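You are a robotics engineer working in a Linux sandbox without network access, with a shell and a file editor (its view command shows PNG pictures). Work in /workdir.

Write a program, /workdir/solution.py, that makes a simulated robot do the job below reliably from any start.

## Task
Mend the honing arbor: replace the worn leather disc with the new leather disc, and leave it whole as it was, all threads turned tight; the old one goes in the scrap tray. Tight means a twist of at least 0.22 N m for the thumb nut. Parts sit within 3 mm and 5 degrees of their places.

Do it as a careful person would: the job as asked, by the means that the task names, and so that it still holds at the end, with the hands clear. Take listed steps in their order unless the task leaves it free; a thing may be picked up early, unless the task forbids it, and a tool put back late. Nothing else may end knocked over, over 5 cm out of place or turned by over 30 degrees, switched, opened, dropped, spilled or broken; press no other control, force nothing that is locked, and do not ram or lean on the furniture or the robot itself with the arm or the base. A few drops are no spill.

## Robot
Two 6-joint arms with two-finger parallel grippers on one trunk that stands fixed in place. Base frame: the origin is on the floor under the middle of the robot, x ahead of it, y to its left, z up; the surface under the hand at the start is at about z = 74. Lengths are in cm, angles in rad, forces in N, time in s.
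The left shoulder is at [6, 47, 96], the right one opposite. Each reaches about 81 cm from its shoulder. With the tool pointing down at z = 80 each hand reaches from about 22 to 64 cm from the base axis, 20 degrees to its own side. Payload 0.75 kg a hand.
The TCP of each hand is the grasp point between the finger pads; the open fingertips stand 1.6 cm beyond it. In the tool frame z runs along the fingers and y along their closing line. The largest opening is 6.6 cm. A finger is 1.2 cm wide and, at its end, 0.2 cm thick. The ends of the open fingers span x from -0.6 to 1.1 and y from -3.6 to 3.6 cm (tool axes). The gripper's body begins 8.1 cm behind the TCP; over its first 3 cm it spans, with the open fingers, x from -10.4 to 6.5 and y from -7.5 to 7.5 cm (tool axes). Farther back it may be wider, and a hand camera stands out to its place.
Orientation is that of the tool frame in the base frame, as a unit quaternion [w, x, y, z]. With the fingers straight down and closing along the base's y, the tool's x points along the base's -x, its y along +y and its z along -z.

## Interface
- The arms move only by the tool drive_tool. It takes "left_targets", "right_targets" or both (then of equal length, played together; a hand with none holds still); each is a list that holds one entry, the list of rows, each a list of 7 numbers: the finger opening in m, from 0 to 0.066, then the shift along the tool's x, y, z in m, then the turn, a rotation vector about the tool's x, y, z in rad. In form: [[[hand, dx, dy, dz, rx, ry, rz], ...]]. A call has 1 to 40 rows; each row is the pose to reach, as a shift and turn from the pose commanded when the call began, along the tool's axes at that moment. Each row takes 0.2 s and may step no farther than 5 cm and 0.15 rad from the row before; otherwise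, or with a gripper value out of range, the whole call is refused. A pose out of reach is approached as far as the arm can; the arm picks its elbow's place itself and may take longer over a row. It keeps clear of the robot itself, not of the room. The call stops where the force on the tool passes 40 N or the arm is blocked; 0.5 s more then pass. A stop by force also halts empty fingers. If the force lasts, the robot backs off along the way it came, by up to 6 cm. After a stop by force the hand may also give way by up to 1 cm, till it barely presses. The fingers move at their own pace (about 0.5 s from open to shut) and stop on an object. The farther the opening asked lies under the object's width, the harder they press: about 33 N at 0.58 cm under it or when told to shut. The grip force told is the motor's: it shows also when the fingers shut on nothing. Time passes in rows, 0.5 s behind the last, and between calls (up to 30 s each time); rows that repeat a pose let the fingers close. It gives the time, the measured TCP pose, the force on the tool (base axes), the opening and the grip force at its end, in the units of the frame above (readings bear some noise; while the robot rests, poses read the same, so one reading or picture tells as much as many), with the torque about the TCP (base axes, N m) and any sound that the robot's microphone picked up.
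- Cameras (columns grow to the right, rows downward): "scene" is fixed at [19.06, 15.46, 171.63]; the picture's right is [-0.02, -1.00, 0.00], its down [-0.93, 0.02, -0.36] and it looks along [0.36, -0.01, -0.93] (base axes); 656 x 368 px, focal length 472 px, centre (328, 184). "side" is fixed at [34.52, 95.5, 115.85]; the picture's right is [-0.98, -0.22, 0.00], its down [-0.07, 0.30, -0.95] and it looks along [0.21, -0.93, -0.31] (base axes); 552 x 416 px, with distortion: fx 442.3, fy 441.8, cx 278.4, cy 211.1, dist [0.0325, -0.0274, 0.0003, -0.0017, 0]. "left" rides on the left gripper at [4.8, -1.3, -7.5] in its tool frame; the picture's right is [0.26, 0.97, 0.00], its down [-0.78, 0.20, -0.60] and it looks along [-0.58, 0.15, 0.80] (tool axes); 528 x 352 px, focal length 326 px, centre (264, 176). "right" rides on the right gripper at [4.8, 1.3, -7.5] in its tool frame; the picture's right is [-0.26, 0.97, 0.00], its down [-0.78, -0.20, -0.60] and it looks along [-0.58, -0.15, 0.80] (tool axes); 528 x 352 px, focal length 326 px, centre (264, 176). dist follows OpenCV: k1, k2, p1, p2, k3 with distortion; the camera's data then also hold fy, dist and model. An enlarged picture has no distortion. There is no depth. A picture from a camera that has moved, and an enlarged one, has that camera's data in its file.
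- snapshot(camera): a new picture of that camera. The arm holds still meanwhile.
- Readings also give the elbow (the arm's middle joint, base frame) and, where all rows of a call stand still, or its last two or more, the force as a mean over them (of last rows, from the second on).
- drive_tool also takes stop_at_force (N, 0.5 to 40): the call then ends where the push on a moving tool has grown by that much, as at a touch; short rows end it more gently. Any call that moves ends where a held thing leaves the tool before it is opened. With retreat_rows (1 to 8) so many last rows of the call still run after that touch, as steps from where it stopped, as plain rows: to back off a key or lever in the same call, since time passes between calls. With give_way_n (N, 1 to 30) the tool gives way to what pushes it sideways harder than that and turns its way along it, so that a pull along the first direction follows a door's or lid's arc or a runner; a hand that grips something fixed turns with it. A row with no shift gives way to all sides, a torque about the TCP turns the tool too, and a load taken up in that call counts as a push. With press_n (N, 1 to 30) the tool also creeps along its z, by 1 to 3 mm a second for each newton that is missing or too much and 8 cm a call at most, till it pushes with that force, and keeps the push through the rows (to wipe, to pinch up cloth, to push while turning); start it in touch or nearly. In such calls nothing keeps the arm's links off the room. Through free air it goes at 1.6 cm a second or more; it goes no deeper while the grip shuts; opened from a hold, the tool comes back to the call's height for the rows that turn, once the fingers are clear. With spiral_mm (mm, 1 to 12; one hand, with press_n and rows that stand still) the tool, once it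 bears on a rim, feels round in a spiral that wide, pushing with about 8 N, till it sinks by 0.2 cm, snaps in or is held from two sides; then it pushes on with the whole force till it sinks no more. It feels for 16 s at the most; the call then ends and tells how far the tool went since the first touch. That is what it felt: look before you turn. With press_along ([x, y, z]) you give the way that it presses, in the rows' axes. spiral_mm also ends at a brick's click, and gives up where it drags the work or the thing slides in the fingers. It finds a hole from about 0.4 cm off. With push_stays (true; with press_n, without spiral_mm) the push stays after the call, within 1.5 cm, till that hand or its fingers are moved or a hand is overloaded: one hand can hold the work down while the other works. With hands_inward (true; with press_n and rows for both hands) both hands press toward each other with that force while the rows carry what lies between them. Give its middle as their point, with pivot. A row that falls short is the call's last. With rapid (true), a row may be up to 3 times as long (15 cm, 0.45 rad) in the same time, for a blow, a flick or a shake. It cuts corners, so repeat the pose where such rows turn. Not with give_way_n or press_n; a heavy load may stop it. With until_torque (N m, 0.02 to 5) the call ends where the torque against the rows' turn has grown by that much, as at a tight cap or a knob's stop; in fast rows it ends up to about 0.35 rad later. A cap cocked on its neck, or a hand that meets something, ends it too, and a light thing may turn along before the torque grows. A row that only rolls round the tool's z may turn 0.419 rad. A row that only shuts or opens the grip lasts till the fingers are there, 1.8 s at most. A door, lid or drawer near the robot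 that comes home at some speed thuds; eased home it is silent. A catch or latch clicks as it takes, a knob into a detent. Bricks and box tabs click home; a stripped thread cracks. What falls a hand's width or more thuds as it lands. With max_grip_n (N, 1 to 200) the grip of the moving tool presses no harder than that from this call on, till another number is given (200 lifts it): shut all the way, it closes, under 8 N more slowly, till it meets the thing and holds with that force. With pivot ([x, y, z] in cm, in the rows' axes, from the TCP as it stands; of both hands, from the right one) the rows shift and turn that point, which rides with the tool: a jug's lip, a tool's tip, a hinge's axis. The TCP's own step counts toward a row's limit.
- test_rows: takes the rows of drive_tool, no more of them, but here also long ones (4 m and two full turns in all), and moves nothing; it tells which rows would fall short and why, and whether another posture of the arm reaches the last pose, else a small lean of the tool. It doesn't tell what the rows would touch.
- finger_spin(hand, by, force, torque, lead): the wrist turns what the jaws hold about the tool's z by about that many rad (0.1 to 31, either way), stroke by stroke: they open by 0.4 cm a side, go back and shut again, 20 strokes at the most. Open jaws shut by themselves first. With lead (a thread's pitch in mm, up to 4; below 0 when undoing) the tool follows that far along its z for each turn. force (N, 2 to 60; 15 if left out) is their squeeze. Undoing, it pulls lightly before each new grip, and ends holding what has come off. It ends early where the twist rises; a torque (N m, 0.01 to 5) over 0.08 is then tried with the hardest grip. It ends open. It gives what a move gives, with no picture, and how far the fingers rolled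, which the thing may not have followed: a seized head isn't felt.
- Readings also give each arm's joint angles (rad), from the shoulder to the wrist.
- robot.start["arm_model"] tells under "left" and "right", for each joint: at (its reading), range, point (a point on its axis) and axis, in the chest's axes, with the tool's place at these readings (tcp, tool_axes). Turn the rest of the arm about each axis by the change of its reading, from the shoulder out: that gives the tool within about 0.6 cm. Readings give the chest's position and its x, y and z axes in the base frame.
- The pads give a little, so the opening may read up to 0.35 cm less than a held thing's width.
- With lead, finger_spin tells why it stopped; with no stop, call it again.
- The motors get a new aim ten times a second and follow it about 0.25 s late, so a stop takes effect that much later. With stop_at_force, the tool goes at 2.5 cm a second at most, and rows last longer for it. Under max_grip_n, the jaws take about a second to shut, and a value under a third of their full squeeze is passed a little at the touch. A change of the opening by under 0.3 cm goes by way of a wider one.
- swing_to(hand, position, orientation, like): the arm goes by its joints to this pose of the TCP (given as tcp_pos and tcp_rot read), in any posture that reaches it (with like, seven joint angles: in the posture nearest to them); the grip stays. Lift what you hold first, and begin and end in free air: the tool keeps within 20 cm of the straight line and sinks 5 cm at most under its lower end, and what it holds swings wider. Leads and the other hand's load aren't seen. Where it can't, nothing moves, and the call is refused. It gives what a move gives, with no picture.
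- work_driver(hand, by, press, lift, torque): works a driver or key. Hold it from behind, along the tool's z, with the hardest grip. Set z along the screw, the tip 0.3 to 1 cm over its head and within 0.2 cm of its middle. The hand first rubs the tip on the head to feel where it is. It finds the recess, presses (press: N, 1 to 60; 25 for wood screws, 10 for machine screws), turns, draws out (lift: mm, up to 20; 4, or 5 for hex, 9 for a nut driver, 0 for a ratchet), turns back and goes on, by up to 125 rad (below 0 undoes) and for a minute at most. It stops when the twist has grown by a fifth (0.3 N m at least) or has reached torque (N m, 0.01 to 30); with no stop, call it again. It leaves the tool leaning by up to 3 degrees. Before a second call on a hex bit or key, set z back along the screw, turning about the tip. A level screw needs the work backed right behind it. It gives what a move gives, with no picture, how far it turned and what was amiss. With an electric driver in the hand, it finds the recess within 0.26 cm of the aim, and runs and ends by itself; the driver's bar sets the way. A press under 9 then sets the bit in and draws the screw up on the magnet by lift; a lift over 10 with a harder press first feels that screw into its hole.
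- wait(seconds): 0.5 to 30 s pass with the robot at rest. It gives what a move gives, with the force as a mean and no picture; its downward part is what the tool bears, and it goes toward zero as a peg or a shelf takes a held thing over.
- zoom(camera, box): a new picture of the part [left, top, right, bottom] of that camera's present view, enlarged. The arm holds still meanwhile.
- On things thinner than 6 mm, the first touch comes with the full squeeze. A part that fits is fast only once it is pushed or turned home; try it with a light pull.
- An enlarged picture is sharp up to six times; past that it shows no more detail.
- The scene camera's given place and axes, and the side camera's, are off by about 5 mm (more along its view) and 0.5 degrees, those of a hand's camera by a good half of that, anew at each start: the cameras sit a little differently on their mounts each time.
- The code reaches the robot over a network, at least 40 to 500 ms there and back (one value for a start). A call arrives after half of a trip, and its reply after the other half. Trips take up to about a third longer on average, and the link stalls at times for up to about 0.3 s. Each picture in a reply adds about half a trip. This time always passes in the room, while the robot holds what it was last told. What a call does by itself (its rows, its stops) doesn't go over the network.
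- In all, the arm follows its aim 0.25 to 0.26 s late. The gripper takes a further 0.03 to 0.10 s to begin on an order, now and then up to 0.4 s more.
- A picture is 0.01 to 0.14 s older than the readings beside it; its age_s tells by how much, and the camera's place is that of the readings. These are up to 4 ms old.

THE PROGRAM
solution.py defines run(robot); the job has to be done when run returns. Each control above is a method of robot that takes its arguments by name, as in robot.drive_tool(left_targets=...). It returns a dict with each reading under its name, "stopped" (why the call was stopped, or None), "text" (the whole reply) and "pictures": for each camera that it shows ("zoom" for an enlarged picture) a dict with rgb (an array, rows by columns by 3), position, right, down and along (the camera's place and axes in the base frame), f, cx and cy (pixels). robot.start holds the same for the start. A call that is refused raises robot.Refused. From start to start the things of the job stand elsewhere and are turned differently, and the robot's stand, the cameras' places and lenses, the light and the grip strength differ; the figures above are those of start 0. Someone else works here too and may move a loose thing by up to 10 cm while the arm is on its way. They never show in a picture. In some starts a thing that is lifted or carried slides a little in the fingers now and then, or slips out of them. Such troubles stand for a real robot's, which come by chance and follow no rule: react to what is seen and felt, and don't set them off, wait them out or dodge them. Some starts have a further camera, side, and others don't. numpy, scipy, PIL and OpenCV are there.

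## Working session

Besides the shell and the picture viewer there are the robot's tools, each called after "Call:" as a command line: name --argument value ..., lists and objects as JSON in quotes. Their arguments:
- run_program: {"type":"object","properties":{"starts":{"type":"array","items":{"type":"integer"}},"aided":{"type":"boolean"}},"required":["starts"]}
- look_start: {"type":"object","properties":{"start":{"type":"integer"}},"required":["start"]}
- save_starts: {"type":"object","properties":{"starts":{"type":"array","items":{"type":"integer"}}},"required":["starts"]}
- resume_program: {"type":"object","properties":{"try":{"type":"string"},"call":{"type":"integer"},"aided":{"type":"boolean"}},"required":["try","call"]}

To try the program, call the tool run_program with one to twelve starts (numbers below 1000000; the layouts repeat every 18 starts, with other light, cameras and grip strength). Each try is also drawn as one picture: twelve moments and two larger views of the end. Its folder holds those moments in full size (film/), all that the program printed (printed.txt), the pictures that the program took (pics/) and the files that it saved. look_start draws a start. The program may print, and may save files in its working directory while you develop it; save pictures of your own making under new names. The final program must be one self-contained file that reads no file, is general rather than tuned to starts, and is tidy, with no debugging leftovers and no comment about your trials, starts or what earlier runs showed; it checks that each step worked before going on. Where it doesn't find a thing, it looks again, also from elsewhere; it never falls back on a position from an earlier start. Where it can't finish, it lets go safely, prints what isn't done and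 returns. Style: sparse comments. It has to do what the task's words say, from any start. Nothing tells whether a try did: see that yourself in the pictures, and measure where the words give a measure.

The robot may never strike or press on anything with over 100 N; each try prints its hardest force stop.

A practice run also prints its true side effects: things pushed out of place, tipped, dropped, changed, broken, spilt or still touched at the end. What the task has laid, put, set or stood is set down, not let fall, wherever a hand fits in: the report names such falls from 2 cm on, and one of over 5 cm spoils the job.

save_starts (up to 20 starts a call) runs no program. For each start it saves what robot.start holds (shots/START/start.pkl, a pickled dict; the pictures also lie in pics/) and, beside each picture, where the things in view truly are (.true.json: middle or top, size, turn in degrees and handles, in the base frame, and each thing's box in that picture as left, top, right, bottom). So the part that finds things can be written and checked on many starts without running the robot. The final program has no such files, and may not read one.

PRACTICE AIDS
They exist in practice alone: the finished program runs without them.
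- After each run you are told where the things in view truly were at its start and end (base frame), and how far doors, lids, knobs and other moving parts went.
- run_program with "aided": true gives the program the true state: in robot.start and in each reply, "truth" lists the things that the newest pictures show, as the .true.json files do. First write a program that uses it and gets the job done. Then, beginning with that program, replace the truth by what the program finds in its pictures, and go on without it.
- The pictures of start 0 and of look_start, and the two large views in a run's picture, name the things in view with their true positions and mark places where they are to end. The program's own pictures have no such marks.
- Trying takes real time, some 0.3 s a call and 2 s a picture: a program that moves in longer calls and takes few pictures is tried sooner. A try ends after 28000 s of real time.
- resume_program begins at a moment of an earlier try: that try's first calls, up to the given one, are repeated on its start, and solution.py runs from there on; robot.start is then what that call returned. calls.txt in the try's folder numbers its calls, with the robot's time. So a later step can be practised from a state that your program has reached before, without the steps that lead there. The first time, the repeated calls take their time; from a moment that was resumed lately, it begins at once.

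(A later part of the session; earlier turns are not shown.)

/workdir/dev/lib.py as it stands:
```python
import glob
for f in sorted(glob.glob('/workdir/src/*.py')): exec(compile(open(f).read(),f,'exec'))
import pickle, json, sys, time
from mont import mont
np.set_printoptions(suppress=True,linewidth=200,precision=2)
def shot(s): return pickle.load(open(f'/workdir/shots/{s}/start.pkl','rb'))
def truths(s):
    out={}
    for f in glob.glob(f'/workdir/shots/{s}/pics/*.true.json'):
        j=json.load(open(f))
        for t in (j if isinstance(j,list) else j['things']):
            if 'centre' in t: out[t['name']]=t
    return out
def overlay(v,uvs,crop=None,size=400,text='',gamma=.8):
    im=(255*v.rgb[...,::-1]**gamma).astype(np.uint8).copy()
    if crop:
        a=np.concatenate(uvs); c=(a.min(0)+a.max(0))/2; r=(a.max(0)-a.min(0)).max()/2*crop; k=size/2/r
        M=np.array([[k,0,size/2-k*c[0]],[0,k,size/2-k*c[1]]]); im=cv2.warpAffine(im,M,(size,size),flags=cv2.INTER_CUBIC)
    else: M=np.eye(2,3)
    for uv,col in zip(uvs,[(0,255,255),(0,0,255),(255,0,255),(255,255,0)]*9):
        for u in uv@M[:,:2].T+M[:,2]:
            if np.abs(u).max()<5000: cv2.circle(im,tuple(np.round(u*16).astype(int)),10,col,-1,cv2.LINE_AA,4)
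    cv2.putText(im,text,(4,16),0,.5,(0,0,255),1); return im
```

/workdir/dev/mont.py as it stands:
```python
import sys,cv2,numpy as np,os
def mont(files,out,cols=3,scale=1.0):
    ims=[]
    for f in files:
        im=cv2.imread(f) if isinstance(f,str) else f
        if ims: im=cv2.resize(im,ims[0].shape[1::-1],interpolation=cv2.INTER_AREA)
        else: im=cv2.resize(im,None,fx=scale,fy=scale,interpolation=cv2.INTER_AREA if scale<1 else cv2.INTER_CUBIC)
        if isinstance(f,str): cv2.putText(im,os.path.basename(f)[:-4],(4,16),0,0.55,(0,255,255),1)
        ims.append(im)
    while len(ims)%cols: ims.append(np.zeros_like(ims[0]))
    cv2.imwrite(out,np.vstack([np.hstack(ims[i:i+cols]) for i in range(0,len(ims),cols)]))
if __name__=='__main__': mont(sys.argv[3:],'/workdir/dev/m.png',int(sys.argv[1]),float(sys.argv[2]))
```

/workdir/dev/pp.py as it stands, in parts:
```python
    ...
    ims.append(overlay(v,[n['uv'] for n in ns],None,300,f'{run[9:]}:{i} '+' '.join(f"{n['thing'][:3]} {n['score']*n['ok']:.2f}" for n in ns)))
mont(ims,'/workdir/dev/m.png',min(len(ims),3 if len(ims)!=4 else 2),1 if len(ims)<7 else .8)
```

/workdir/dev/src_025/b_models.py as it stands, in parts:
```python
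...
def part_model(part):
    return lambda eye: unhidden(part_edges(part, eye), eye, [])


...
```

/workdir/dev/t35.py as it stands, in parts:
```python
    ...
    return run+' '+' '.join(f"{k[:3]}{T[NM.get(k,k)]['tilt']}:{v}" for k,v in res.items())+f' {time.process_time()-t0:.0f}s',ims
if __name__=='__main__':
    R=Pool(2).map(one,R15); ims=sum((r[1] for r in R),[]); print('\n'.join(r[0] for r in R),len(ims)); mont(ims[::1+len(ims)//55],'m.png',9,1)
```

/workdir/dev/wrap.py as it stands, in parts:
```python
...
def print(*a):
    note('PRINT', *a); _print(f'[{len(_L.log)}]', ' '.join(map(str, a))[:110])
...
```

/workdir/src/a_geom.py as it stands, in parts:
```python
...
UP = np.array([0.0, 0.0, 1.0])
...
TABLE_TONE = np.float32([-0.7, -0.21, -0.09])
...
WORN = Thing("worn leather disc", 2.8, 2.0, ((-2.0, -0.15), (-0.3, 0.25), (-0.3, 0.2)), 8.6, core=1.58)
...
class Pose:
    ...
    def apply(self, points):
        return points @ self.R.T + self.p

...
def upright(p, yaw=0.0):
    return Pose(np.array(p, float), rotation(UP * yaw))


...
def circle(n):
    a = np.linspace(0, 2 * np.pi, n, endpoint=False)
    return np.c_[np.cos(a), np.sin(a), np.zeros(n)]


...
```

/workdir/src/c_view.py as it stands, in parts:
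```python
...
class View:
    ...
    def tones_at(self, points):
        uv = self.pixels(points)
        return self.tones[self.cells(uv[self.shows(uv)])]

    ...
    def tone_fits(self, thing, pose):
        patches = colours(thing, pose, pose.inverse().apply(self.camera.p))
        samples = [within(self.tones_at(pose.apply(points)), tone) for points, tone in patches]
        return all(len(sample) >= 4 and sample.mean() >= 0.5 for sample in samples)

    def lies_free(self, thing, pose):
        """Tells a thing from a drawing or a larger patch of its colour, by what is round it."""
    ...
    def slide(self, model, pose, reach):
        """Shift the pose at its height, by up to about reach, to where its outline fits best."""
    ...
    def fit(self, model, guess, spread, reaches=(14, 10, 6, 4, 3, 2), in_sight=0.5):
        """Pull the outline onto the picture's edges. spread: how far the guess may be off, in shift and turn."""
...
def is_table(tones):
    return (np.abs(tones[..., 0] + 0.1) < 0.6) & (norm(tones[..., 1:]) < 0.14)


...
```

Call:
run_program --starts '[1008,1009,1010,1011,1012,1013,1014,1015,1016,1017,1018,1019]'

```text
start 1008: the program ran to its end; ended at 544 s after 279 calls; force stops 0; side effects: none; picture: runs/025_start1008/film.png
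truly, at the start (base frame, cm): arbor foot middle [48.3, 21.4, 81.5], turned -91.0 degrees; reeded disc middle [48.3, 21.4, 80.1], turned -91.0 degrees; brass spacer middle [48.3, 21.4, 81.8], turned -91.0 degrees; leather disc middle [44.0, 42.8, 75.6], turned 67.0 degrees; felt disc middle [48.3, 21.4, 85.5], turned -91.0 degrees; flange middle [48.3, 21.4, 86.9], turned -91.0 degrees; thumb nut middle [48.3, 21.4, 88.4], turned -91.0 degrees; worn leather disc middle [48.3, 21.4, 83.6], turned -91.0 degrees; scrap tray top [49.1, -1.3, 74.4], turned -104.0 degrees; scrap tray middle [49.1, -1.3, 75.7], turned -104.0 degrees; disc board middle [56.2, 45.5, 74.4], turned -83.0 degrees; orange t-shirt middle [54.1, 67.7, 78.3], its own corners (two of the hem, then the upper outer ends) [[55.0, 58.3, 74.4], [52.4, 68.7, 74.2], [66.9, 59.7, 75.1], [47.5, 61.2, 74.1]], the middle of its top edge [57.4, 78.7, 74.4], 12% lying open
truly, at the end (base frame, cm): arbor foot middle [48.2, 21.4, 81.5], turned -92.0 degrees; reeded disc middle [48.2, 21.4, 80.1], turned -92.0 degrees; brass spacer middle [48.2, 21.4, 81.8], turned -92.0 degrees; leather disc middle [48.2, 21.4, 83.6], turned 70.0 degrees; felt disc middle [48.2, 21.4, 85.5], turned -103.0 degrees; flange middle [48.2, 21.4, 86.9], turned -103.0 degrees; thumb nut middle [48.2, 21.4, 88.4], turned 39.0 degrees; worn leather disc middle [48.9, -0.7, 75.4], turned -142.0 degrees; scrap tray top [49.1, -1.3, 74.4], turned -104.0 degrees; disc board middle [56.2, 45.5, 74.4], turned -83.0 degrees; orange t-shirt middle [54.1, 67.7, 78.3], its own corners (two of the hem, then the upper outer ends) [[55.0, 58.3, 74.4], [52.4, 68.7, 74.2], [66.9, 59.7, 75.1], [47.5, 61.2, 74.1]], the middle of its top edge [57.4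, 78.7, 74.4], 12% lying open
Trouble: the left arm stopped in row 16 (left hand): the held thing left the tool; the commanded pose is now the measured one
Trouble: the left arm stopped in row 7 (left hand): the held thing left the tool; the commanded pose is now the measured one
Trouble: the left arm stopped in row 7 (left hand): the held thing left the tool; the commanded pose is now the measured one

start 1009: the program ran to its end; ended at 481 s after 264 calls; force stops 0; side effects: none; picture: runs/025_start1009/film.png
truly, at the start (base frame, cm): arbor foot middle [43.4, 12.3, 81.5], turned -61.0 degrees; reeded disc middle [43.4, 12.3, 80.1], turned -61.0 degrees; brass spacer middle [43.4, 12.3, 81.8], turned -61.0 degrees; leather disc middle [54.0, 40.4, 75.9], turned -35.0 degrees; felt disc middle [43.4, 12.3, 85.5], turned -61.0 degrees; flange middle [43.4, 12.3, 86.9], turned -61.0 degrees; thumb nut middle [43.4, 12.3, 88.4], turned -61.0 degrees; worn leather disc middle [43.4, 12.3, 83.6], turned -61.0 degrees; scrap tray top [49.9, -13.3, 74.4], turned -95.0 degrees; scrap tray middle [49.9, -13.3, 75.7], turned -95.0 degrees; disc board middle [53.3, 38.4, 74.4], turned -87.0 degrees
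truly, at the end (base frame, cm): arbor foot middle [43.4, 12.3, 81.5], turned -61.0 degrees; reeded disc middle [43.4, 12.3, 80.1], turned -61.0 degrees; brass spacer middle [43.4, 12.3, 81.8], turned -61.0 degrees; leather disc middle [43.4, 12.3, 83.6], turned -69.0 degrees; felt disc middle [43.4, 12.3, 85.5], turned -60.0 degrees; flange middle [43.4, 12.3, 86.9], turned -58.0 degrees; thumb nut middle [43.4, 12.3, 88.4], turned 24.0 degrees; worn leather disc middle [50.0, -13.4, 75.4], turned -129.0 degrees; scrap tray top [49.9, -13.3, 74.4], turned -95.0 degrees; disc board middle [53.3, 38.4, 74.4], turned -87.0 degrees; orange t-shirt middle [49.1, 62.7, 78.3], its own corners (two of the hem, then the upper outer ends) [[50.0, 53.3, 74.4], [47.4, 63.7, 74.2], [61.9, 54.7, 75.1], [42.5, 56.2, 74.1]], the middle of its top edge [52.4, 73.7, 74.4], 12% lying open; scrap tray middle [49.9, -13.3, 75.7], turned -95.0 degrees

start 1010: the program ran to its end; ended at 502 s after 248 calls; force stops 0; side effects: none; picture: runs/025_start1010/film.png
truly, at the start (base frame, cm): arbor foot middle [44.6, 21.7, 81.5], turned -89.0 degrees; reeded disc middle [44.6, 21.7, 80.1], turned -89.0 degrees; leather disc middle [59.1, 15.9, 75.0], turned 6.0 degrees; felt disc middle [44.6, 21.7, 85.5], turned -89.0 degrees; flange middle [44.6, 21.7, 86.9], turned -89.0 degrees; thumb nut middle [44.6, 21.7, 88.4], turned -89.0 degrees; worn leather disc middle [44.6, 21.7, 83.6], turned -89.0 degrees; scrap tray top [55.1, -3.4, 74.4], turned -121.0 degrees; scrap tray middle [55.1, -3.4, 75.7], turned -121.0 degrees
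truly, at the end (base frame, cm): arbor foot middle [44.5, 21.6, 81.5], turned -91.0 degrees; reeded disc middle [44.5, 21.6, 80.1], turned -91.0 degrees; leather disc middle [44.4, 21.6, 83.6], turned 29.0 degrees; felt disc middle [44.4, 21.6, 85.5], turned -107.0 degrees; flange middle [44.5, 21.6, 86.9], turned -61.0 degrees; thumb nut middle [44.5, 21.6, 88.4], turned 175.0 degrees; worn leather disc middle [55.3, -2.8, 75.4], turned -74.0 degrees; scrap tray top [55.1, -3.4, 74.4], turned -121.0 degrees; disc board middle [59.9, 42.0, 74.4], turned -84.0 degrees; orange t-shirt middle [54.1, 67.7, 78.3], its own corners (two of the hem, then the upper outer ends) [[55.0, 58.3, 74.4], [52.4, 68.7, 74.2], [66.9, 59.7, 75.1], [47.5, 61.2, 74.1]], the middle of its top edge [57.4, 78.7, 74.4], 12% lying open

start 1011: the program ran to its end; ended at 540 s after 277 calls; force stops 0; side effects: none; picture: runs/025_start1011/film.png
truly, at the start (base frame, cm): arbor foot middle [45.6, 11.4, 81.5], turned -89.0 degrees; reeded disc middle [45.6, 11.4, 80.1], turned -89.0 degrees; brass spacer middle [45.6, 11.4, 81.8], turned -89.0 degrees; leather disc middle [49.6, 35.2, 75.9], turned -143.0 degrees; felt disc middle [45.6, 11.4, 85.5], turned -89.0 degrees; flange middle [45.6, 11.4, 86.9], turned -89.0 degrees; thumb nut middle [45.6, 11.4, 88.4], turned -89.0 degrees; worn leather disc middle [45.6, 11.4, 83.6], turned -89.0 degrees; scrap tray top [46.9, -7.9, 74.4], turned -77.0 degrees; scrap tray middle [46.9, -7.9, 75.7], turned -77.0 degrees
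truly, at the end (base frame, cm): arbor foot middle [45.5, 11.6, 81.5], turned -89.0 degrees; reeded disc middle [45.5, 11.5, 80.1], turned -89.0 degrees; brass spacer middle [45.5, 11.5, 81.8], turned -89.0 degrees; leather disc middle [45.5, 11.5, 83.6], turned -141.0 degrees; felt disc middle [45.5, 11.6, 85.5], turned -31.0 degrees; flange middle [45.5, 11.6, 86.9], turned -84.0 degrees; thumb nut middle [45.5, 11.6, 88.4], turned 62.0 degrees; worn leather disc middle [47.0, -7.8, 75.4], turned 176.0 degrees; scrap tray top [46.9, -7.9, 74.4], turned -77.0 degrees; disc board middle [51.2, 36.6, 74.4], turned -89.0 degrees; orange t-shirt middle [49.1, 62.7, 78.3], its own corners (two of the hem, then the upper outer ends) [[50.0, 53.3, 74.4], [47.4, 63.7, 74.2], [61.9, 54.7, 75.1], [42.5, 56.2, 74.1]], the middle of its top edge [52.4, 73.7, 74.4], 12% lying open
Trouble: the left arm stopped in row 7 (left hand): the held thing left the tool; the commanded pose is now the measured one

start 1012: the program ran to its end; ended at 546 s after 258 calls; force stops 0; side effects: none; picture: runs/025_start1012/film.png
truly, at the start (base frame, cm): arbor foot middle [45.6, 12.1, 81.5], turned -76.0 degrees; reeded disc middle [45.6, 12.1, 80.1], turned -76.0 degrees; brass spacer middle [45.6, 12.1, 81.8], turned -76.0 degrees; leather disc middle [57.5, 28.8, 75.9], turned 151.0 degrees; felt disc middle [45.6, 12.1, 85.5], turned -76.0 degrees; flange middle [45.6, 12.1, 86.9], turned -76.0 degrees; thumb nut middle [45.6, 12.1, 88.4], turned -76.0 degrees; worn leather disc middle [45.6, 12.1, 83.6], turned -76.0 degrees; scrap tray top [54.7, -8.6, 74.4], turned -89.0 degrees; scrap tray middle [54.7, -8.6, 75.7], turned -89.0 degrees
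truly, at the end (base frame, cm): arbor foot middle [45.6, 12.1, 81.5], turned -76.0 degrees; reeded disc middle [45.6, 12.1, 80.1], turned -76.0 degrees; brass spacer middle [45.5, 12.1, 81.8], turned -76.0 degrees; leather disc middle [45.5, 12.1, 83.6], turned 157.0 degrees; felt disc middle [45.6, 12.1, 85.5], turned -77.0 degrees; flange middle [45.6, 12.1, 86.9], turned -78.0 degrees; thumb nut middle [45.6, 12.1, 88.4], turned 3.0 degrees; worn leather disc middle [54.8, -8.6, 75.4], turned -115.0 degrees; scrap tray top [54.7, -8.6, 74.4], turned -89.0 degrees; disc board middle [59.9, 36.7, 74.4], turned -114.0 degrees; orange t-shirt middle [54.1, 62.7, 78.3], its own corners (two of the hem, then the upper outer ends) [[55.0, 53.3, 74.4], [52.4, 63.7, 74.2], [66.9, 54.7, 75.1], [47.5, 56.2, 74.1]], the middle of its top edge [57.4, 73.7, 74.4], 12% lying open

start 1013: the program ran to its end; ended at 480 s after 266 calls; force stops 0; side effects: none; picture: runs/025_start1013/film.png
truly, at the start (base frame, cm): arbor foot middle [46.9, 15.9, 81.5], turned -104.0 degrees; reeded disc middle [46.9, 15.9, 80.1], turned -104.0 degrees; brass spacer middle [46.9, 15.9, 81.8], turned -104.0 degrees; leather disc middle [50.5, 42.3, 75.9], turned 42.0 degrees; felt disc middle [46.9, 15.9, 85.5], turned -104.0 degrees; flange middle [46.9, 15.9, 86.9], turned -104.0 degrees; thumb nut middle [46.9, 15.9, 88.4], turned -104.0 degrees; worn leather disc middle [46.9, 15.9, 83.6], turned -104.0 degrees; scrap tray top [50.1, -9.4, 74.4], turned -77.0 degrees; scrap tray middle [50.1, -9.4, 75.7], turned -77.0 degrees
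truly, at the end (base frame, cm): arbor foot middle [46.9, 16.0, 81.5], turned -104.0 degrees; reeded disc middle [46.9, 16.0, 80.1], turned -104.0 degrees; brass spacer middle [46.9, 16.0, 81.8], turned -104.0 degrees; leather disc middle [46.9, 16.0, 83.6], turned 69.0 degrees; felt disc middle [46.9, 16.0, 85.5], turned -106.0 degrees; flange middle [46.9, 16.0, 86.9], turned -108.0 degrees; thumb nut middle [46.9, 16.0, 88.4], turned -20.0 degrees; worn leather disc middle [50.1, -9.3, 75.4], turned -179.0 degrees; scrap tray top [50.1, -9.4, 74.4], turned -77.0 degrees; disc board middle [51.5, 40.3, 74.4], turned -97.0 degrees; orange t-shirt middle [49.1, 67.7, 78.3], its own corners (two of the hem, then the upper outer ends) [[50.0, 58.3, 74.4], [47.4, 68.7, 74.2], [61.9, 59.7, 75.1], [42.5, 61.2, 74.1]], the middle of its top edge [52.4, 78.7, 74.4], 12% lying open

start 1014: the program ran to its end; ended at 522 s after 255 calls; force stops 0; side effects: none; picture: runs/025_start1014/film.png
truly, at the start (base frame, cm): arbor foot middle [47.7, 21.0, 81.5], turned -74.0 degrees; reeded disc middle [47.7, 21.0, 80.1], turned -74.0 degrees; brass spacer middle [47.7, 21.0, 81.8], turned -74.0 degrees; leather disc middle [47.4, 49.2, 75.9], turned -141.0 degrees; felt disc middle [47.7, 21.0, 85.5], turned -74.0 degrees; flange middle [47.7, 21.0, 86.9], turned -74.0 degrees; thumb nut middle [47.7, 21.0, 88.4], turned -74.0 degrees; worn leather disc middle [47.7, 21.0, 83.6], turned -74.0 degrees; scrap tray top [49.8, -2.4, 74.4], turned -109.0 degrees; scrap tray middle [49.8, -2.4, 75.7], turned -109.0 degrees
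truly, at the end (base frame, cm): arbor foot middle [47.7, 21.2, 81.5], turned -73.0 degrees; reeded disc middle [47.7, 21.2, 80.1], turned -73.0 degrees; brass spacer middle [47.7, 21.2, 81.8], turned -73.0 degrees; leather disc middle [47.7, 21.2, 83.6], turned 129.0 degrees; felt disc middle [47.7, 21.1, 85.5], turned -75.0 degrees; flange middle [47.7, 21.2, 86.9], turned -47.0 degrees; thumb nut middle [47.7, 21.2, 88.4], turned 68.0 degrees; worn leather disc middle [50.2, -2.1, 75.4], turned -121.0 degrees; scrap tray top [49.8, -2.4, 74.4], turned -109.0 degrees; disc board middle [51.8, 45.9, 74.4], turned -112.0 degrees

start 1015: the program ran to its end; ended at 1079 s after 472 calls; force stops 0; side effects: none; picture: runs/025_start1015/film.png
truly, at the start (base frame, cm): arbor foot middle [42.7, 10.9, 81.5], turned -88.0 degrees; reeded disc middle [42.7, 10.9, 80.1], turned -88.0 degrees; brass spacer middle [42.7, 10.9, 81.8], turned -88.0 degrees; leather disc middle [62.4, 15.7, 75.0], turned 108.0 degrees; felt disc middle [42.7, 10.9, 85.5], turned -88.0 degrees; flange middle [42.7, 10.9, 86.9], turned -88.0 degrees; thumb nut middle [42.7, 10.9, 88.4], turned -88.0 degrees; worn leather disc middle [42.7, 10.9, 83.6], turned -88.0 degrees; scrap tray top [49.1, -13.6, 74.4], turned -88.0 degrees; scrap tray middle [49.1, -13.6, 75.7], turned -88.0 degrees
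truly, at the end (base frame, cm): arbor foot middle [42.7, 10.8, 81.5], turned -88.0 degrees; reeded disc middle [42.7, 10.8, 80.1], turned -88.0 degrees; brass spacer middle [42.7, 10.8, 81.8], turned -89.0 degrees; leather disc middle [42.7, 10.8, 83.6], turned -153.0 degrees; felt disc middle [42.7, 10.9, 85.5], turned -90.0 degrees; flange middle [42.7, 10.9, 86.9], turned -89.0 degrees; thumb nut middle [-93.9, 196.8, 0.9], turned 127.0 degrees; worn leather disc middle [33.2, -2.1, 75.0], turned -105.0 degrees; scrap tray top [49.1, -13.6, 74.4], turned -88.0 degrees; disc board middle [54.5, 38.6, 74.4], turned -74.0 degrees; orange t-shirt middle [49.1, 62.7, 78.3], its own corners (two of the hem, then the upper outer ends) [[50.0, 53.3, 74.4], [47.4, 63.7, 74.2], [61.9, 54.7, 75.1], [42.5, 56.2, 74.1]], the middle of its top edge [52.4, 73.7, 74.4], 12% lying open; scrap tray middle [49.1, -13.6, 75.7], turned -88.0 degrees
Trouble: the left arm stopped in row 6 (left hand): the held thing left the tool; the commanded pose is now the measured one
Trouble: the thumb nut is not to be found
Trouble: the thumb nut is not to be found
Trouble: the thumb nut is not to be found
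Trouble: the thumb nut is not to be found
Trouble: the thumb nut is not to be found
Not done: put on the thumb nut; tighten the thumb nut; lay the worn disc in the scrap tray

start 1016: the program ran to its end; ended at 484 s after 269 calls; force stops 0; side effects: none; picture: runs/025_start1016/film.png
truly, at the start (base frame, cm): arbor foot middle [44.0, 14.7, 81.5], turned -91.0 degrees; reeded disc middle [44.0, 14.7, 80.1], turned -91.0 degrees; brass spacer middle [44.0, 14.7, 81.8], turned -91.0 degrees; leather disc middle [40.7, 31.6, 75.8], turned 48.0 degrees; felt disc middle [44.0, 14.7, 85.5], turned -91.0 degrees; flange middle [44.0, 14.7, 86.9], turned -91.0 degrees; thumb nut middle [44.0, 14.7, 88.4], turned -91.0 degrees; worn leather disc middle [44.0, 14.7, 83.6], turned -91.0 degrees; scrap tray top [50.9, -12.1, 74.4], turned -87.0 degrees; disc board middle [52.3, 36.2, 74.4], turned -89.0 degrees; scrap tray middle [50.9, -12.1, 75.7], turned -87.0 degrees
truly, at the end (base frame, cm): arbor foot middle [43.8, 14.7, 81.5], turned -92.0 degrees; reeded disc middle [43.8, 14.7, 80.1], turned -92.0 degrees; brass spacer middle [43.8, 14.6, 81.8], turned -93.0 degrees; leather disc middle [43.8, 14.6, 83.6], turned 30.0 degrees; felt disc middle [43.8, 14.6, 85.5], turned -111.0 degrees; flange middle [43.8, 14.6, 86.9], turned -87.0 degrees; thumb nut middle [43.8, 14.7, 88.4], turned 30.0 degrees; worn leather disc middle [50.8, -11.8, 75.4], turned -159.0 degrees; scrap tray top [50.9, -12.1, 74.4], turned -87.0 degrees; disc board middle [52.3, 36.2, 74.4], turned -89.0 degrees; orange t-shirt middle [49.1, 62.7, 78.3], its own corners (two of the hem, then the upper outer ends) [[50.0, 53.3, 74.4], [47.4, 63.7, 74.2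], [61.9, 54.7, 75.1], [42.5, 56.2, 74.1]], the middle of its top edge [52.4, 73.7, 74.4], 12% lying open; scrap tray middle [50.9, -12.1, 75.7], turned -87.0 degrees
Trouble: the left arm stopped in row 9 (left hand): the held thing left the tool; the commanded pose is now the measured one

start 1017: the program ran to its end; ended at 1185 s after 612 calls; force stops 0; side effects: none; picture: runs/025_start1017/film.png
truly, at the start (base frame, cm): arbor foot middle [47.4, 4.5, 81.5], turned -60.0 degrees; reeded disc middle [47.4, 4.5, 80.1], turned -60.0 degrees; brass spacer middle [47.4, 4.5, 81.8], turned -60.0 degrees; leather disc middle [47.5, 35.6, 75.9], turned 117.0 degrees; felt disc middle [47.4, 4.5, 85.5], turned -60.0 degrees; flange middle [47.4, 4.5, 86.9], turned -60.0 degrees; thumb nut middle [47.4, 4.5, 88.4], turned -60.0 degrees; worn leather disc middle [47.4, 4.5, 83.6], turned -60.0 degrees; scrap tray top [54.4, -18.7, 74.4], turned -83.0 degrees; scrap tray middle [54.4, -18.7, 75.7], turned -83.0 degrees
truly, at the end (base frame, cm): arbor foot middle [47.4, 4.9, 81.5], turned -58.0 degrees; reeded disc middle [47.4, 4.8, 80.1], turned -58.0 degrees; brass spacer middle [47.4, 4.8, 81.8], turned -58.0 degrees; leather disc middle [47.4, 4.8, 83.6], turned 88.0 degrees; felt disc middle [47.3, 4.9, 85.5], turned -116.0 degrees; flange middle [47.3, 4.9, 86.9], turned -62.0 degrees; thumb nut middle [47.4, 4.9, 88.4], turned 70.0 degrees; worn leather disc middle [32.2, 0.7, 75.0], turned -77.0 degrees; scrap tray top [54.4, -18.7, 74.4], turned -83.0 degrees; orange t-shirt middle [54.1, 57.7, 78.3], its own corners (two of the hem, then the upper outer ends) [[55.0, 48.3, 74.4], [52.4, 58.7, 74.2], [66.9, 49.7, 75.1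], [47.5, 51.2, 74.1]], the middle of its top edge [57.4, 68.7, 74.4], 12% lying open; disc board middle [56.5, 31.0, 74.4], turned -90.0 degrees; scrap tray middle [54.4, -18.7, 75.7], turned -83.0 degrees
Trouble: the left hand does not get to its place
Trouble: the worn leather disc is not to be found
Trouble: the worn leather disc is not to be found
Trouble: the worn leather disc is not to be found
Trouble: the worn leather disc is not to be found
Trouble: the worn leather disc is not to be found
Trouble: the worn leather disc is not to be found
Not done: lay the worn disc in the scrap tray

start 1018: the program ran to its end; ended at 536 s after 281 calls; force stops 0; side effects: none; picture: runs/025_start1018/film.png
truly, at the start (base frame, cm): arbor foot middle [46.8, 7.4, 81.5], turned -43.0 degrees; reeded disc middle [46.8, 7.4, 80.1], turned -43.0 degrees; leather disc middle [51.5, 22.8, 75.0], turned -102.0 degrees; felt disc middle [46.8, 7.4, 85.5], turned -43.0 degrees; flange middle [46.8, 7.4, 86.9], turned -43.0 degrees; thumb nut middle [46.8, 7.4, 88.4], turned -43.0 degrees; worn leather disc middle [46.8, 7.4, 83.6], turned -43.0 degrees; scrap tray top [55.5, -13.5, 74.4], turned -95.0 degrees; scrap tray middle [55.5, -13.5, 75.7], turned -95.0 degrees
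truly, at the end (base frame, cm): arbor foot middle [46.8, 7.4, 81.5], turned -43.0 degrees; reeded disc middle [46.8, 7.4, 80.1], turned -44.0 degrees; leather disc middle [46.8, 7.4, 83.6], turned -90.0 degrees; felt disc middle [46.8, 7.4, 85.5], turned -43.0 degrees; flange middle [46.8, 7.4, 86.9], turned -43.0 degrees; thumb nut middle [46.8, 7.4, 88.4], turned 72.0 degrees; worn leather disc middle [55.4, -13.8, 75.4], turned -89.0 degrees; scrap tray top [55.5, -13.5, 74.4], turned -95.0 degrees; disc board middle [56.7, 37.2, 74.4], turned -80.0 degrees; orange t-shirt middle [54.1, 62.7, 78.3], its own corners (two of the hem, then the upper outer ends) [[55.0, 53.3, 74.4], [52.4, 63.7, 74.2], [66.9, 54.7, 75.1], [47.5, 56.2, 74.1]], the middle of its top edge [57.4, 73.7, 74.4], 12% lying open

start 1019: the program ran to its end; ended at 630 s after 347 calls; force stops 0; side effects: none; picture: runs/025_start1019/film.png
truly, at the start (base frame, cm): arbor foot middle [57.1, 18.8, 81.5], turned -53.0 degrees; reeded disc middle [57.1, 18.8, 80.1], turned -53.0 degrees; brass spacer middle [57.1, 18.8, 81.8], turned -53.0 degrees; leather disc middle [42.2, 48.6, 75.9], turned 64.0 degrees; felt disc middle [57.1, 18.8, 85.5], turned -53.0 degrees; flange middle [57.1, 18.8, 86.9], turned -53.0 degrees; thumb nut middle [57.1, 18.8, 88.4], turned -53.0 degrees; worn leather disc middle [57.1, 18.8, 83.6], turned -53.0 degrees; scrap tray top [49.2, -2.5, 74.4], turned -92.0 degrees; scrap tray middle [49.2, -2.5, 75.7], turned -92.0 degrees
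truly, at the end (base frame, cm): arbor foot middle [57.0, 18.8, 81.5], turned -53.0 degrees; reeded disc middle [57.0, 18.8, 80.1], turned -53.0 degrees; brass spacer middle [57.0, 18.8, 81.8], turned -53.0 degrees; leather disc middle [57.1, 18.8, 83.6], turned 69.0 degrees; felt disc middle [57.1, 18.8, 85.5], turned -51.0 degrees; flange middle [57.0, 18.8, 86.9], turned -49.0 degrees; thumb nut middle [57.0, 18.8, 88.4], turned 50.0 degrees; worn leather disc middle [49.5, -2.6, 75.4], turned -98.0 degrees; scrap tray top [49.2, -2.5, 74.4], turned -92.0 degrees; disc board middle [51.4, 46.6, 74.4], turned -90.0 degrees
Trouble: the left hand does not get to its place
```

```bash
cd /workdir/runs/025_start1017; ls; head -c 1500 calls.txt; ls pics | grep png | awk -F_ '{printf "%s ", $0}' | head -c 2500
```

```text
calls.txt
film
film.png
pics
printed.txt
solution.py
1 0.2 s snapshot
2 1.9 s swing_to
3 2.0 s snapshot
4 3.7 s swing_to
5 3.8 s snapshot
6 7.3 s drive_tool
7 7.4 s snapshot
8 9.3 s drive_tool
9 9.4 s snapshot
10 12.7 s drive_tool
11 12.8 s snapshot
12 15.2 s drive_tool
13 15.3 s snapshot
14 17.7 s drive_tool
15 17.8 s snapshot
16 17.9 s snapshot
17 26.1 s drive_tool
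18 26.1 s snapshot
19 28.1 s drive_tool
20 28.1 s snapshot
21 30.6 s drive_tool
22 30.7 s snapshot
23 33.0 s drive_tool
24 34.5 s drive_tool
25 36.1 s drive_tool
26 37.5 s drive_tool
27 38.9 s drive_tool
28 40.4 s drive_tool
29 42.0 s drive_tool
30 43.6 s drive_tool
31 45.2 s drive_tool
32 46.3 s drive_tool
33 48.5 s drive_tool
34 52.5 s drive_tool
35 53.7 s drive_tool
36 57.3 s drive_tool
37 61.3 s drive_tool
38 62.5 s drive_tool
39 66.0 s drive_tool
40 70.0 s drive_tool
41 71.4 s drive_tool
42 72.8 s drive_tool
43 74.2 s drive_tool
44 75.4 s drive_tool
45 79.0 s drive_tool
46 83.0 s drive_tool
47 84.2 s drive_tool
48 87.8 s drive_tool
49 91.8 s drive_tool
50 93.1 s drive_tool
51 94.3 s drive_tool
52 97.9 s drive_tool
53 101.7 s drive_tool
54 103.1 s drive_tool
55 104.7 s drive_tool
56 106.3 s drive_tool
57 108.1 s drive_tool
58 109.3 s drive_tool
59 112.9 s drive_tool
60 116.8 s drive_tool
61 118.0 s drive_tool
62 120.2 s drive_tool
63 122.0 s drive_tool
64 122.1 s snapshot
65 127.0 s drive_tool
66 127.1 s snapshot
67 130.0 s drive_tool
68 131.2 s drive_tool
69 133.8 s drive_tool
70 133.8 s snapshot
71 138.1 s drive_tool
72 138.1 s snapshot
73 140.5 s drive_tool
000_left.png 000_right.png 000_scene.png 000_side.png 001_left.png 003_right.png 005_left.png 008_left.png 010_left.png 013_left.png 015_left.png 018_left.png 019_scene.png 022_left.png 024_left.png 026_left.png 081_left.png 084_left.png 089_left.png 091_left.png 093_left.png 103_left.png 105_left.png 110_left.png 112_left.png 115_left.png 126_left.png 129_left.png 133_left.png 136_left.png 138_left.png 146_left.png 148_left.png 153_left.png 155_left.png 158_left.png 161_left.png 164_left.png 167_left.png 178_left.png 191_left.png 200_left.png 202_left.png 206_left.png 210_left.png 212_left.png 223_left.png 233_left.png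 235_left.png 241_left.png 245_left.png 247_left.png 260_left.png 270_left.png 277_left.png 279_left.png 281_left.png 284_left.png 287_left.png 297_left.png 306_left.png 311_left.png 313_left.png 360_left.png 363_right.png 364_right.png 365_scene.png 367_right.png 369_right.png 371_right.png 373_right.png 374_scene.png 376_right.png 378_right.png 380_right.png 382_right.png 383_scene.png 385_right.png 388_left.png 390_left.png 393_right.png 396_left.png 397_scene.png 399_left.png 401_left.png 403_left.png 405_left.png 406_scene.png 408_left.png 411_right.png 412_right.png 413_scene.png 415_right.png 417_right.png 419_right.png 421_right.png 422_scene.png 424_right.png 426_right.png 428_right.png 430_right.png 431_scene.png 433_right.png 436_left.png 438_left.png 441_right.png 444_left.png 445_scene.png 447_left.png 449_left.png 451_left.png 453_left.png 454_scene.png 456_left.png 459_right.png 461_right.png 462_right.png 463_scene.png 465_right.png 467_right.png 469_right.png 471_right.png 472_scene.png 474_right.png 476_right.png 478_right.png 480_right.png 481_scene.png 483_right.png 486_left.png 488_left.png 491_right.png 494_left.png 495_scene.png 497_left.png 499_left.png 501_left.png 503_left.png 504_scene.png 506_left.png 509_right.png 511_right.png 512_right.png 513_scene.png 515_right.png 517_right.png 519_right.png 521_right.png 522_scene.png 524_right.png 526_right.png 528_right.png 530_right.png 531_scene.png 533_right.png 536_left.png 538_left.png 541_right.png 544_left.png 545_scene.png 547_left.png 549_left.png 551_left.png 553_left.png 554_scene.png 556_left.png 559_right.png 561_right.png 562_right.png 563_scene.png 565_right.png 567_right.png 569_right.png 571_right.png 572_scene.png 574_right.png 576_right.png 578_right.png 580_right.png 581_scene.png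 583_right.png 586_left.png 588_left.png 591_right.png 594_left.png 595_s
```

View /workdir/runs/025_start1017/film.png

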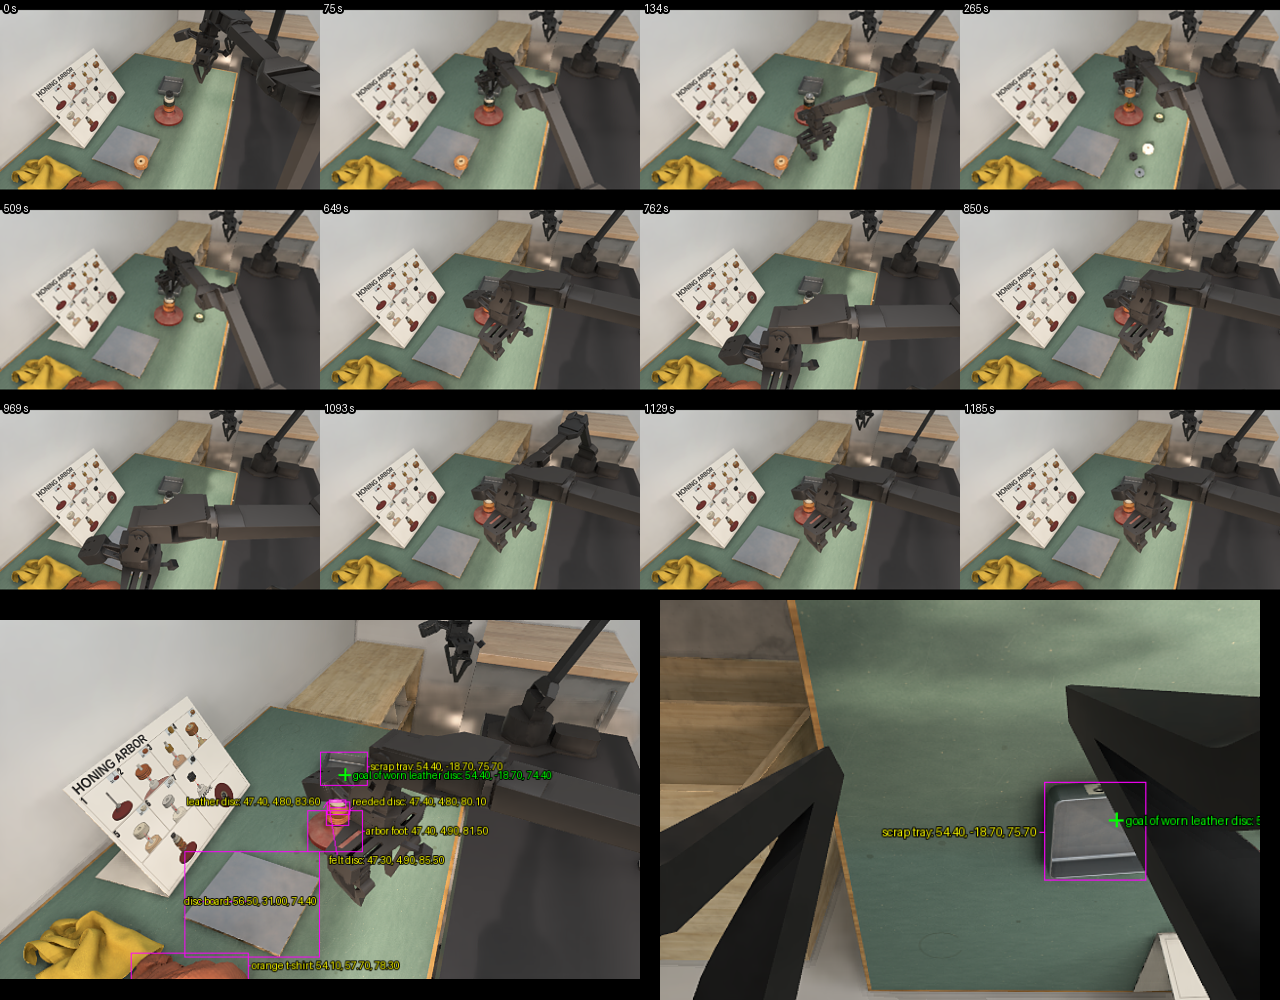

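```bash
cd /workdir/dev; cat > raw.py <<'E'
# raw.py RUN name ...
from lib import *
def load(run,name):
    f=glob.glob(f'/workdir/runs/{run}/pics/{int(name):03d}_*.png')[0]
    j=json.load(open(f[:-4]+'.json'))
    return f,j
if __name__=='__main__':
    ims=[]
    for n in sys.argv[2:]:
        f,j=load(sys.argv[1],n); im=cv2.resize(cv2.imread(f),(528,352)); cv2.putText(im,n,(4,16),0,.5,(0,0,255),1); ims.append(im)
    mont(ims,'/workdir/dev/m.png',min(len(ims),3),1 if len(ims)<7 else .8)
E
cat ../runs/025_start1017/pics/363_right.json | head -c 600; python3 raw.py 025_start1017 363 365 369 393 138 133
```

```text
{"position": [34.18, -6.35, 89.0], "right": [-0.9708, -0.2395, -0.0072], "down": [-0.1956, 0.7752, 0.6007], "along": [-0.1383, 0.5846, -0.7994], "f": 326.3, "cx": 264.0, "cy": 176.0, "age_s": 0.044}
```

View /workdir/dev/m.png

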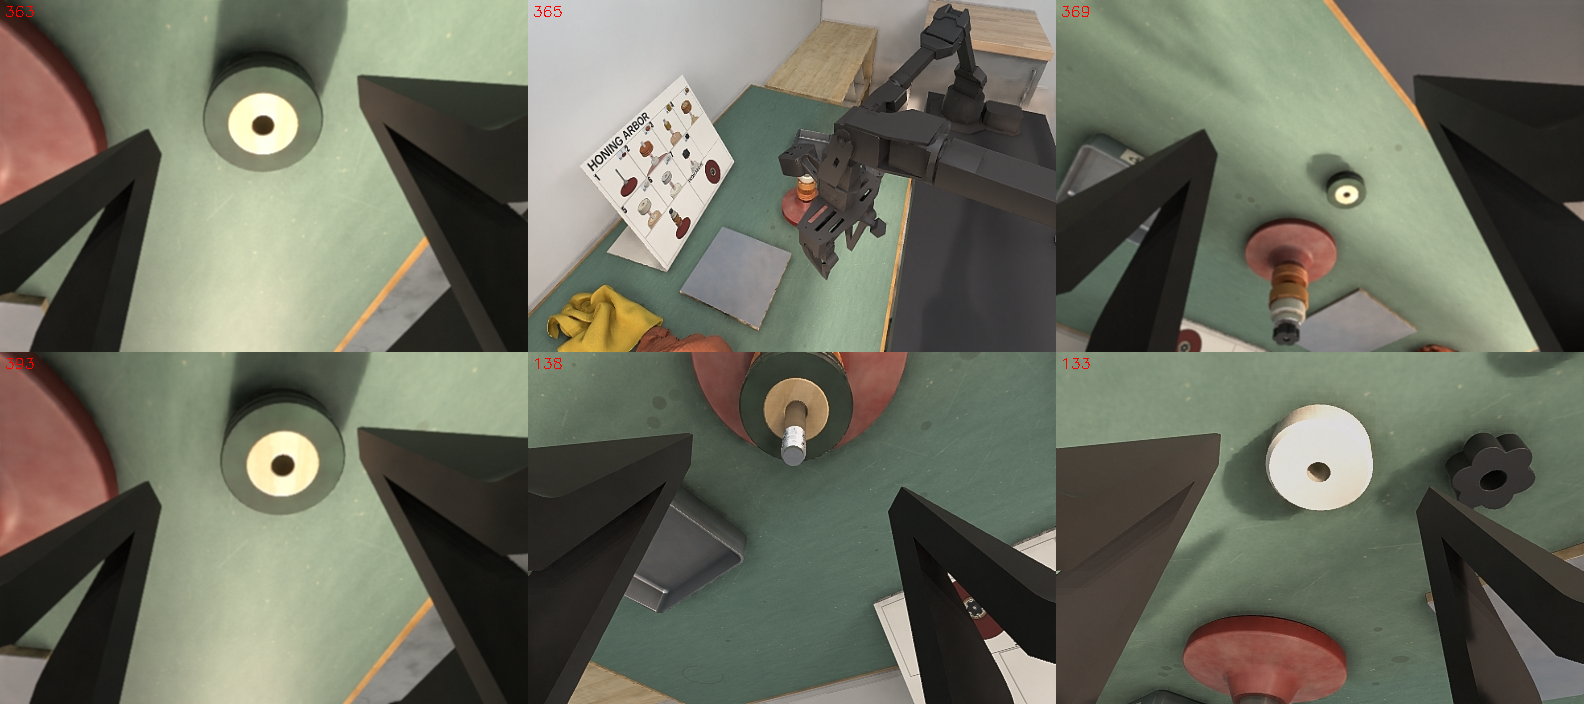

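```bash
cd /workdir/dev; cat > t58.py <<'E'
from raw import *
def V(run,n):
    f,j=load(run,n); return View(dict(j,rgb=cv2.imread(f)[...,::-1]))
if __name__=='__main__':
  for n in (363,393,369):
    v=V('025_start1017',n); m=part_model(WORN); g=upright([32.2,.7,74])
    f=v.fit(m,v.slide(m,g,3),[2,2,2,.25,.25,.2]); print(f.p,f.axis,f.score,v.tone_fits(WORN,f),v.lies_free(WORN,f))
    print(np.percentile(v.tones_at(f.apply(circle(32)*2.24+UP*2)),[10,50,90],axis=0))
    print(np.percentile(v.tones_at(f.apply(circle(32)*4.3)),[10,50,90],axis=0))
    r,g,b=np.log(cv2.GaussianBlur(v.rgb,(0,0),1.2)+.02).transpose(2,0,1); t=np.dstack([g,r-g,b-g])-TABLE_TONE
    print('offset',(t-v.tones)[0,0],is_table(v.tones).mean())
E
python3 t58.py
```

```text
[32.65  0.6  73.63] [-0.03  0.02  1.  ] 0.96018654 False True
[[ 0.04 -0.   -0.05]
 [ 0.12  0.02 -0.02]
 [ 0.16  0.07 -0.01]]
[[-0.17 -0.02 -0.01]
 [ 0.39  0.    0.  ]
 [ 0.48  0.03  0.01]]
offset [-0.04  0.13 -0.09] 0.38505079201101927
[32.65  0.6  73.61] [-0.03  0.02  1.  ] 0.9476382 False False
[[ 0.08 -0.02 -0.04]
 [ 0.2   0.01 -0.03]
 [ 0.23  0.05 -0.01]]
[[-0.12 -0.02 -0.01]
 [ 0.47  0.01  0.  ]
 [ 0.57  0.02  0.01]]
offset [-0.22  0.13 -0.09] 0.27712852961432505
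[33.15  0.48 73.8 ] [-0.04  0.01  1.  ] 1.0 True True
[[-0.3   0.02 -0.08]
 [-0.24  0.04 -0.07]
 [-0.19  0.05 -0.06]]
[[-0.32  0.01 -0.03]
 [-0.01  0.02  0.  ]
 [ 0.18  0.03  0.01]]
offset [ 0.18  0.11 -0.09] 0.5161522899449036
```

Call:
save_starts --starts '[300,301,302,303,304,305,306,307,308,309,310,311,312,313,314,315,316,317,318,1017]'

```text
shots/300: start.pkl, pics/000_scene.true.json, pics/000_right.true.json, pics/000_left.true.json, pics/000_side.true.json
shots/301: start.pkl, pics/000_scene.true.json, pics/000_right.true.json, pics/000_left.true.json, pics/000_side.true.json
shots/302: start.pkl, pics/000_scene.true.json, pics/000_right.true.json, pics/000_left.true.json, pics/000_side.true.json
shots/303: start.pkl, pics/000_scene.true.json, pics/000_right.true.json, pics/000_left.true.json, pics/000_side.true.json
shots/304: start.pkl, pics/000_scene.true.json, pics/000_right.true.json, pics/000_left.true.json, pics/000_side.true.json
shots/305: start.pkl, pics/000_scene.true.json, pics/000_right.true.json, pics/000_left.true.json, pics/000_side.true.json
shots/306: start.pkl, pics/000_scene.true.json, pics/000_right.true.json, pics/000_left.true.json, pics/000_side.true.json
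shots/307: start.pkl, pics/000_scene.true.json, pics/000_right.true.json, pics/000_left.true.json, pics/000_side.true.json
shots/308: start.pkl, pics/000_scene.true.json, pics/000_right.true.json, pics/000_left.true.json, pics/000_side.true.json
shots/309: start.pkl, pics/000_scene.true.json, pics/000_right.true.json, pics/000_left.true.json, pics/000_side.true.json
shots/310: start.pkl, pics/000_scene.true.json, pics/000_right.true.json, pics/000_left.true.json, pics/000_side.true.json
shots/311: start.pkl, pics/000_scene.true.json, pics/000_right.true.json, pics/000_left.true.json, pics/000_side.true.json
shots/312: start.pkl, pics/000_scene.true.json, pics/000_right.true.json, pics/000_left.true.json, pics/000_side.true.json
shots/313: start.pkl, pics/000_scene.true.json, pics/000_right.true.json, pics/000_left.true.json, pics/000_side.true.json
shots/314: start.pkl, pics/000_scene.true.json, pics/000_right.true.json, pics/000_left.true.json, pics/000_side.true.json
shots/315: start.pkl, pics/000_scene.true.json, pics/000_right.true.json, pics/000_left.true.json, pics/000_side.true.json
shots/316: start.pkl, pics/000_scene.true.json, pics/000_right.true.json, pics/000_left.true.json, pics/000_side.true.json
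shots/317: start.pkl, pics/000_scene.true.json, pics/000_right.true.json, pics/000_left.true.json, pics/000_side.true.json
shots/318: start.pkl, pics/000_scene.true.json, pics/000_right.true.json, pics/000_left.true.json, pics/000_side.true.json
shots/1017: start.pkl, pics/000_scene.true.json, pics/000_right.true.json, pics/000_left.true.json, pics/000_side.true.json
```

Call:
save_starts --starts '[320,321,322,323,324,325,326,327,328,329,330,331,332,333,334,335,336,337,338,339]'

```text
shots/320: start.pkl, pics/000_scene.true.json, pics/000_right.true.json, pics/000_left.true.json, pics/000_side.true.json
shots/321: start.pkl, pics/000_scene.true.json, pics/000_right.true.json, pics/000_left.true.json, pics/000_side.true.json
shots/322: start.pkl, pics/000_scene.true.json, pics/000_right.true.json, pics/000_left.true.json, pics/000_side.true.json
shots/323: start.pkl, pics/000_scene.true.json, pics/000_right.true.json, pics/000_left.true.json, pics/000_side.true.json
shots/324: start.pkl, pics/000_scene.true.json, pics/000_right.true.json, pics/000_left.true.json, pics/000_side.true.json
shots/325: start.pkl, pics/000_scene.true.json, pics/000_right.true.json, pics/000_left.true.json, pics/000_side.true.json
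shots/326: start.pkl, pics/000_scene.true.json, pics/000_right.true.json, pics/000_left.true.json, pics/000_side.true.json
shots/327: start.pkl, pics/000_scene.true.json, pics/000_right.true.json, pics/000_left.true.json, pics/000_side.true.json
shots/328: start.pkl, pics/000_scene.true.json, pics/000_right.true.json, pics/000_left.true.json, pics/000_side.true.json
shots/329: start.pkl, pics/000_scene.true.json, pics/000_right.true.json, pics/000_left.true.json, pics/000_side.true.json
shots/330: start.pkl, pics/000_scene.true.json, pics/000_right.true.json, pics/000_left.true.json, pics/000_side.true.json
shots/331: start.pkl, pics/000_scene.true.json, pics/000_right.true.json, pics/000_left.true.json, pics/000_side.true.json
shots/332: start.pkl, pics/000_scene.true.json, pics/000_right.true.json, pics/000_left.true.json, pics/000_side.true.json
shots/333: start.pkl, pics/000_scene.true.json, pics/000_right.true.json, pics/000_left.true.json, pics/000_side.true.json
shots/334: start.pkl, pics/000_scene.true.json, pics/000_right.true.json, pics/000_left.true.json, pics/000_side.true.json
shots/335: start.pkl, pics/000_scene.true.json, pics/000_right.true.json, pics/000_left.true.json, pics/000_side.true.json
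shots/336: start.pkl, pics/000_scene.true.json, pics/000_right.true.json, pics/000_left.true.json, pics/000_side.true.json
shots/337: start.pkl, pics/000_scene.true.json, pics/000_right.true.json, pics/000_left.true.json, pics/000_side.true.json
shots/338: start.pkl, pics/000_scene.true.json, pics/000_right.true.json, pics/000_left.true.json, pics/000_side.true.json
shots/339: start.pkl, pics/000_scene.true.json, pics/000_right.true.json, pics/000_left.true.json, pics/000_side.true.json
```

Call:
save_starts --starts '[340,341,342,343,344,345,346,347,348,349,350,351,352,353,354,355,356,357,358,359]'

```text
shots/340: start.pkl, pics/000_scene.true.json, pics/000_right.true.json, pics/000_left.true.json, pics/000_side.true.json
shots/341: start.pkl, pics/000_scene.true.json, pics/000_right.true.json, pics/000_left.true.json, pics/000_side.true.json
shots/342: start.pkl, pics/000_scene.true.json, pics/000_right.true.json, pics/000_left.true.json, pics/000_side.true.json
shots/343: start.pkl, pics/000_scene.true.json, pics/000_right.true.json, pics/000_left.true.json, pics/000_side.true.json
shots/344: start.pkl, pics/000_scene.true.json, pics/000_right.true.json, pics/000_left.true.json, pics/000_side.true.json
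shots/345: start.pkl, pics/000_scene.true.json, pics/000_right.true.json, pics/000_left.true.json, pics/000_side.true.json
shots/346: start.pkl, pics/000_scene.true.json, pics/000_right.true.json, pics/000_left.true.json, pics/000_side.true.json
shots/347: start.pkl, pics/000_scene.true.json, pics/000_right.true.json, pics/000_left.true.json, pics/000_side.true.json
shots/348: start.pkl, pics/000_scene.true.json, pics/000_right.true.json, pics/000_left.true.json, pics/000_side.true.json
shots/349: start.pkl, pics/000_scene.true.json, pics/000_right.true.json, pics/000_left.true.json, pics/000_side.true.json
shots/350: start.pkl, pics/000_scene.true.json, pics/000_right.true.json, pics/000_left.true.json, pics/000_side.true.json
shots/351: start.pkl, pics/000_scene.true.json, pics/000_right.true.json, pics/000_left.true.json, pics/000_side.true.json
shots/352: start.pkl, pics/000_scene.true.json, pics/000_right.true.json, pics/000_left.true.json, pics/000_side.true.json
shots/353: start.pkl, pics/000_scene.true.json, pics/000_right.true.json, pics/000_left.true.json, pics/000_side.true.json
shots/354: start.pkl, pics/000_scene.true.json, pics/000_right.true.json, pics/000_left.true.json, pics/000_side.true.json
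shots/355: start.pkl, pics/000_scene.true.json, pics/000_right.true.json, pics/000_left.true.json, pics/000_side.true.json
shots/356: start.pkl, pics/000_scene.true.json, pics/000_right.true.json, pics/000_left.true.json, pics/000_side.true.json
shots/357: start.pkl, pics/000_scene.true.json, pics/000_right.true.json, pics/000_left.true.json, pics/000_side.true.json
shots/358: start.pkl, pics/000_scene.true.json, pics/000_right.true.json, pics/000_left.true.json, pics/000_side.true.json
shots/359: start.pkl, pics/000_scene.true.json, pics/000_right.true.json, pics/000_left.true.json, pics/000_side.true.json
```

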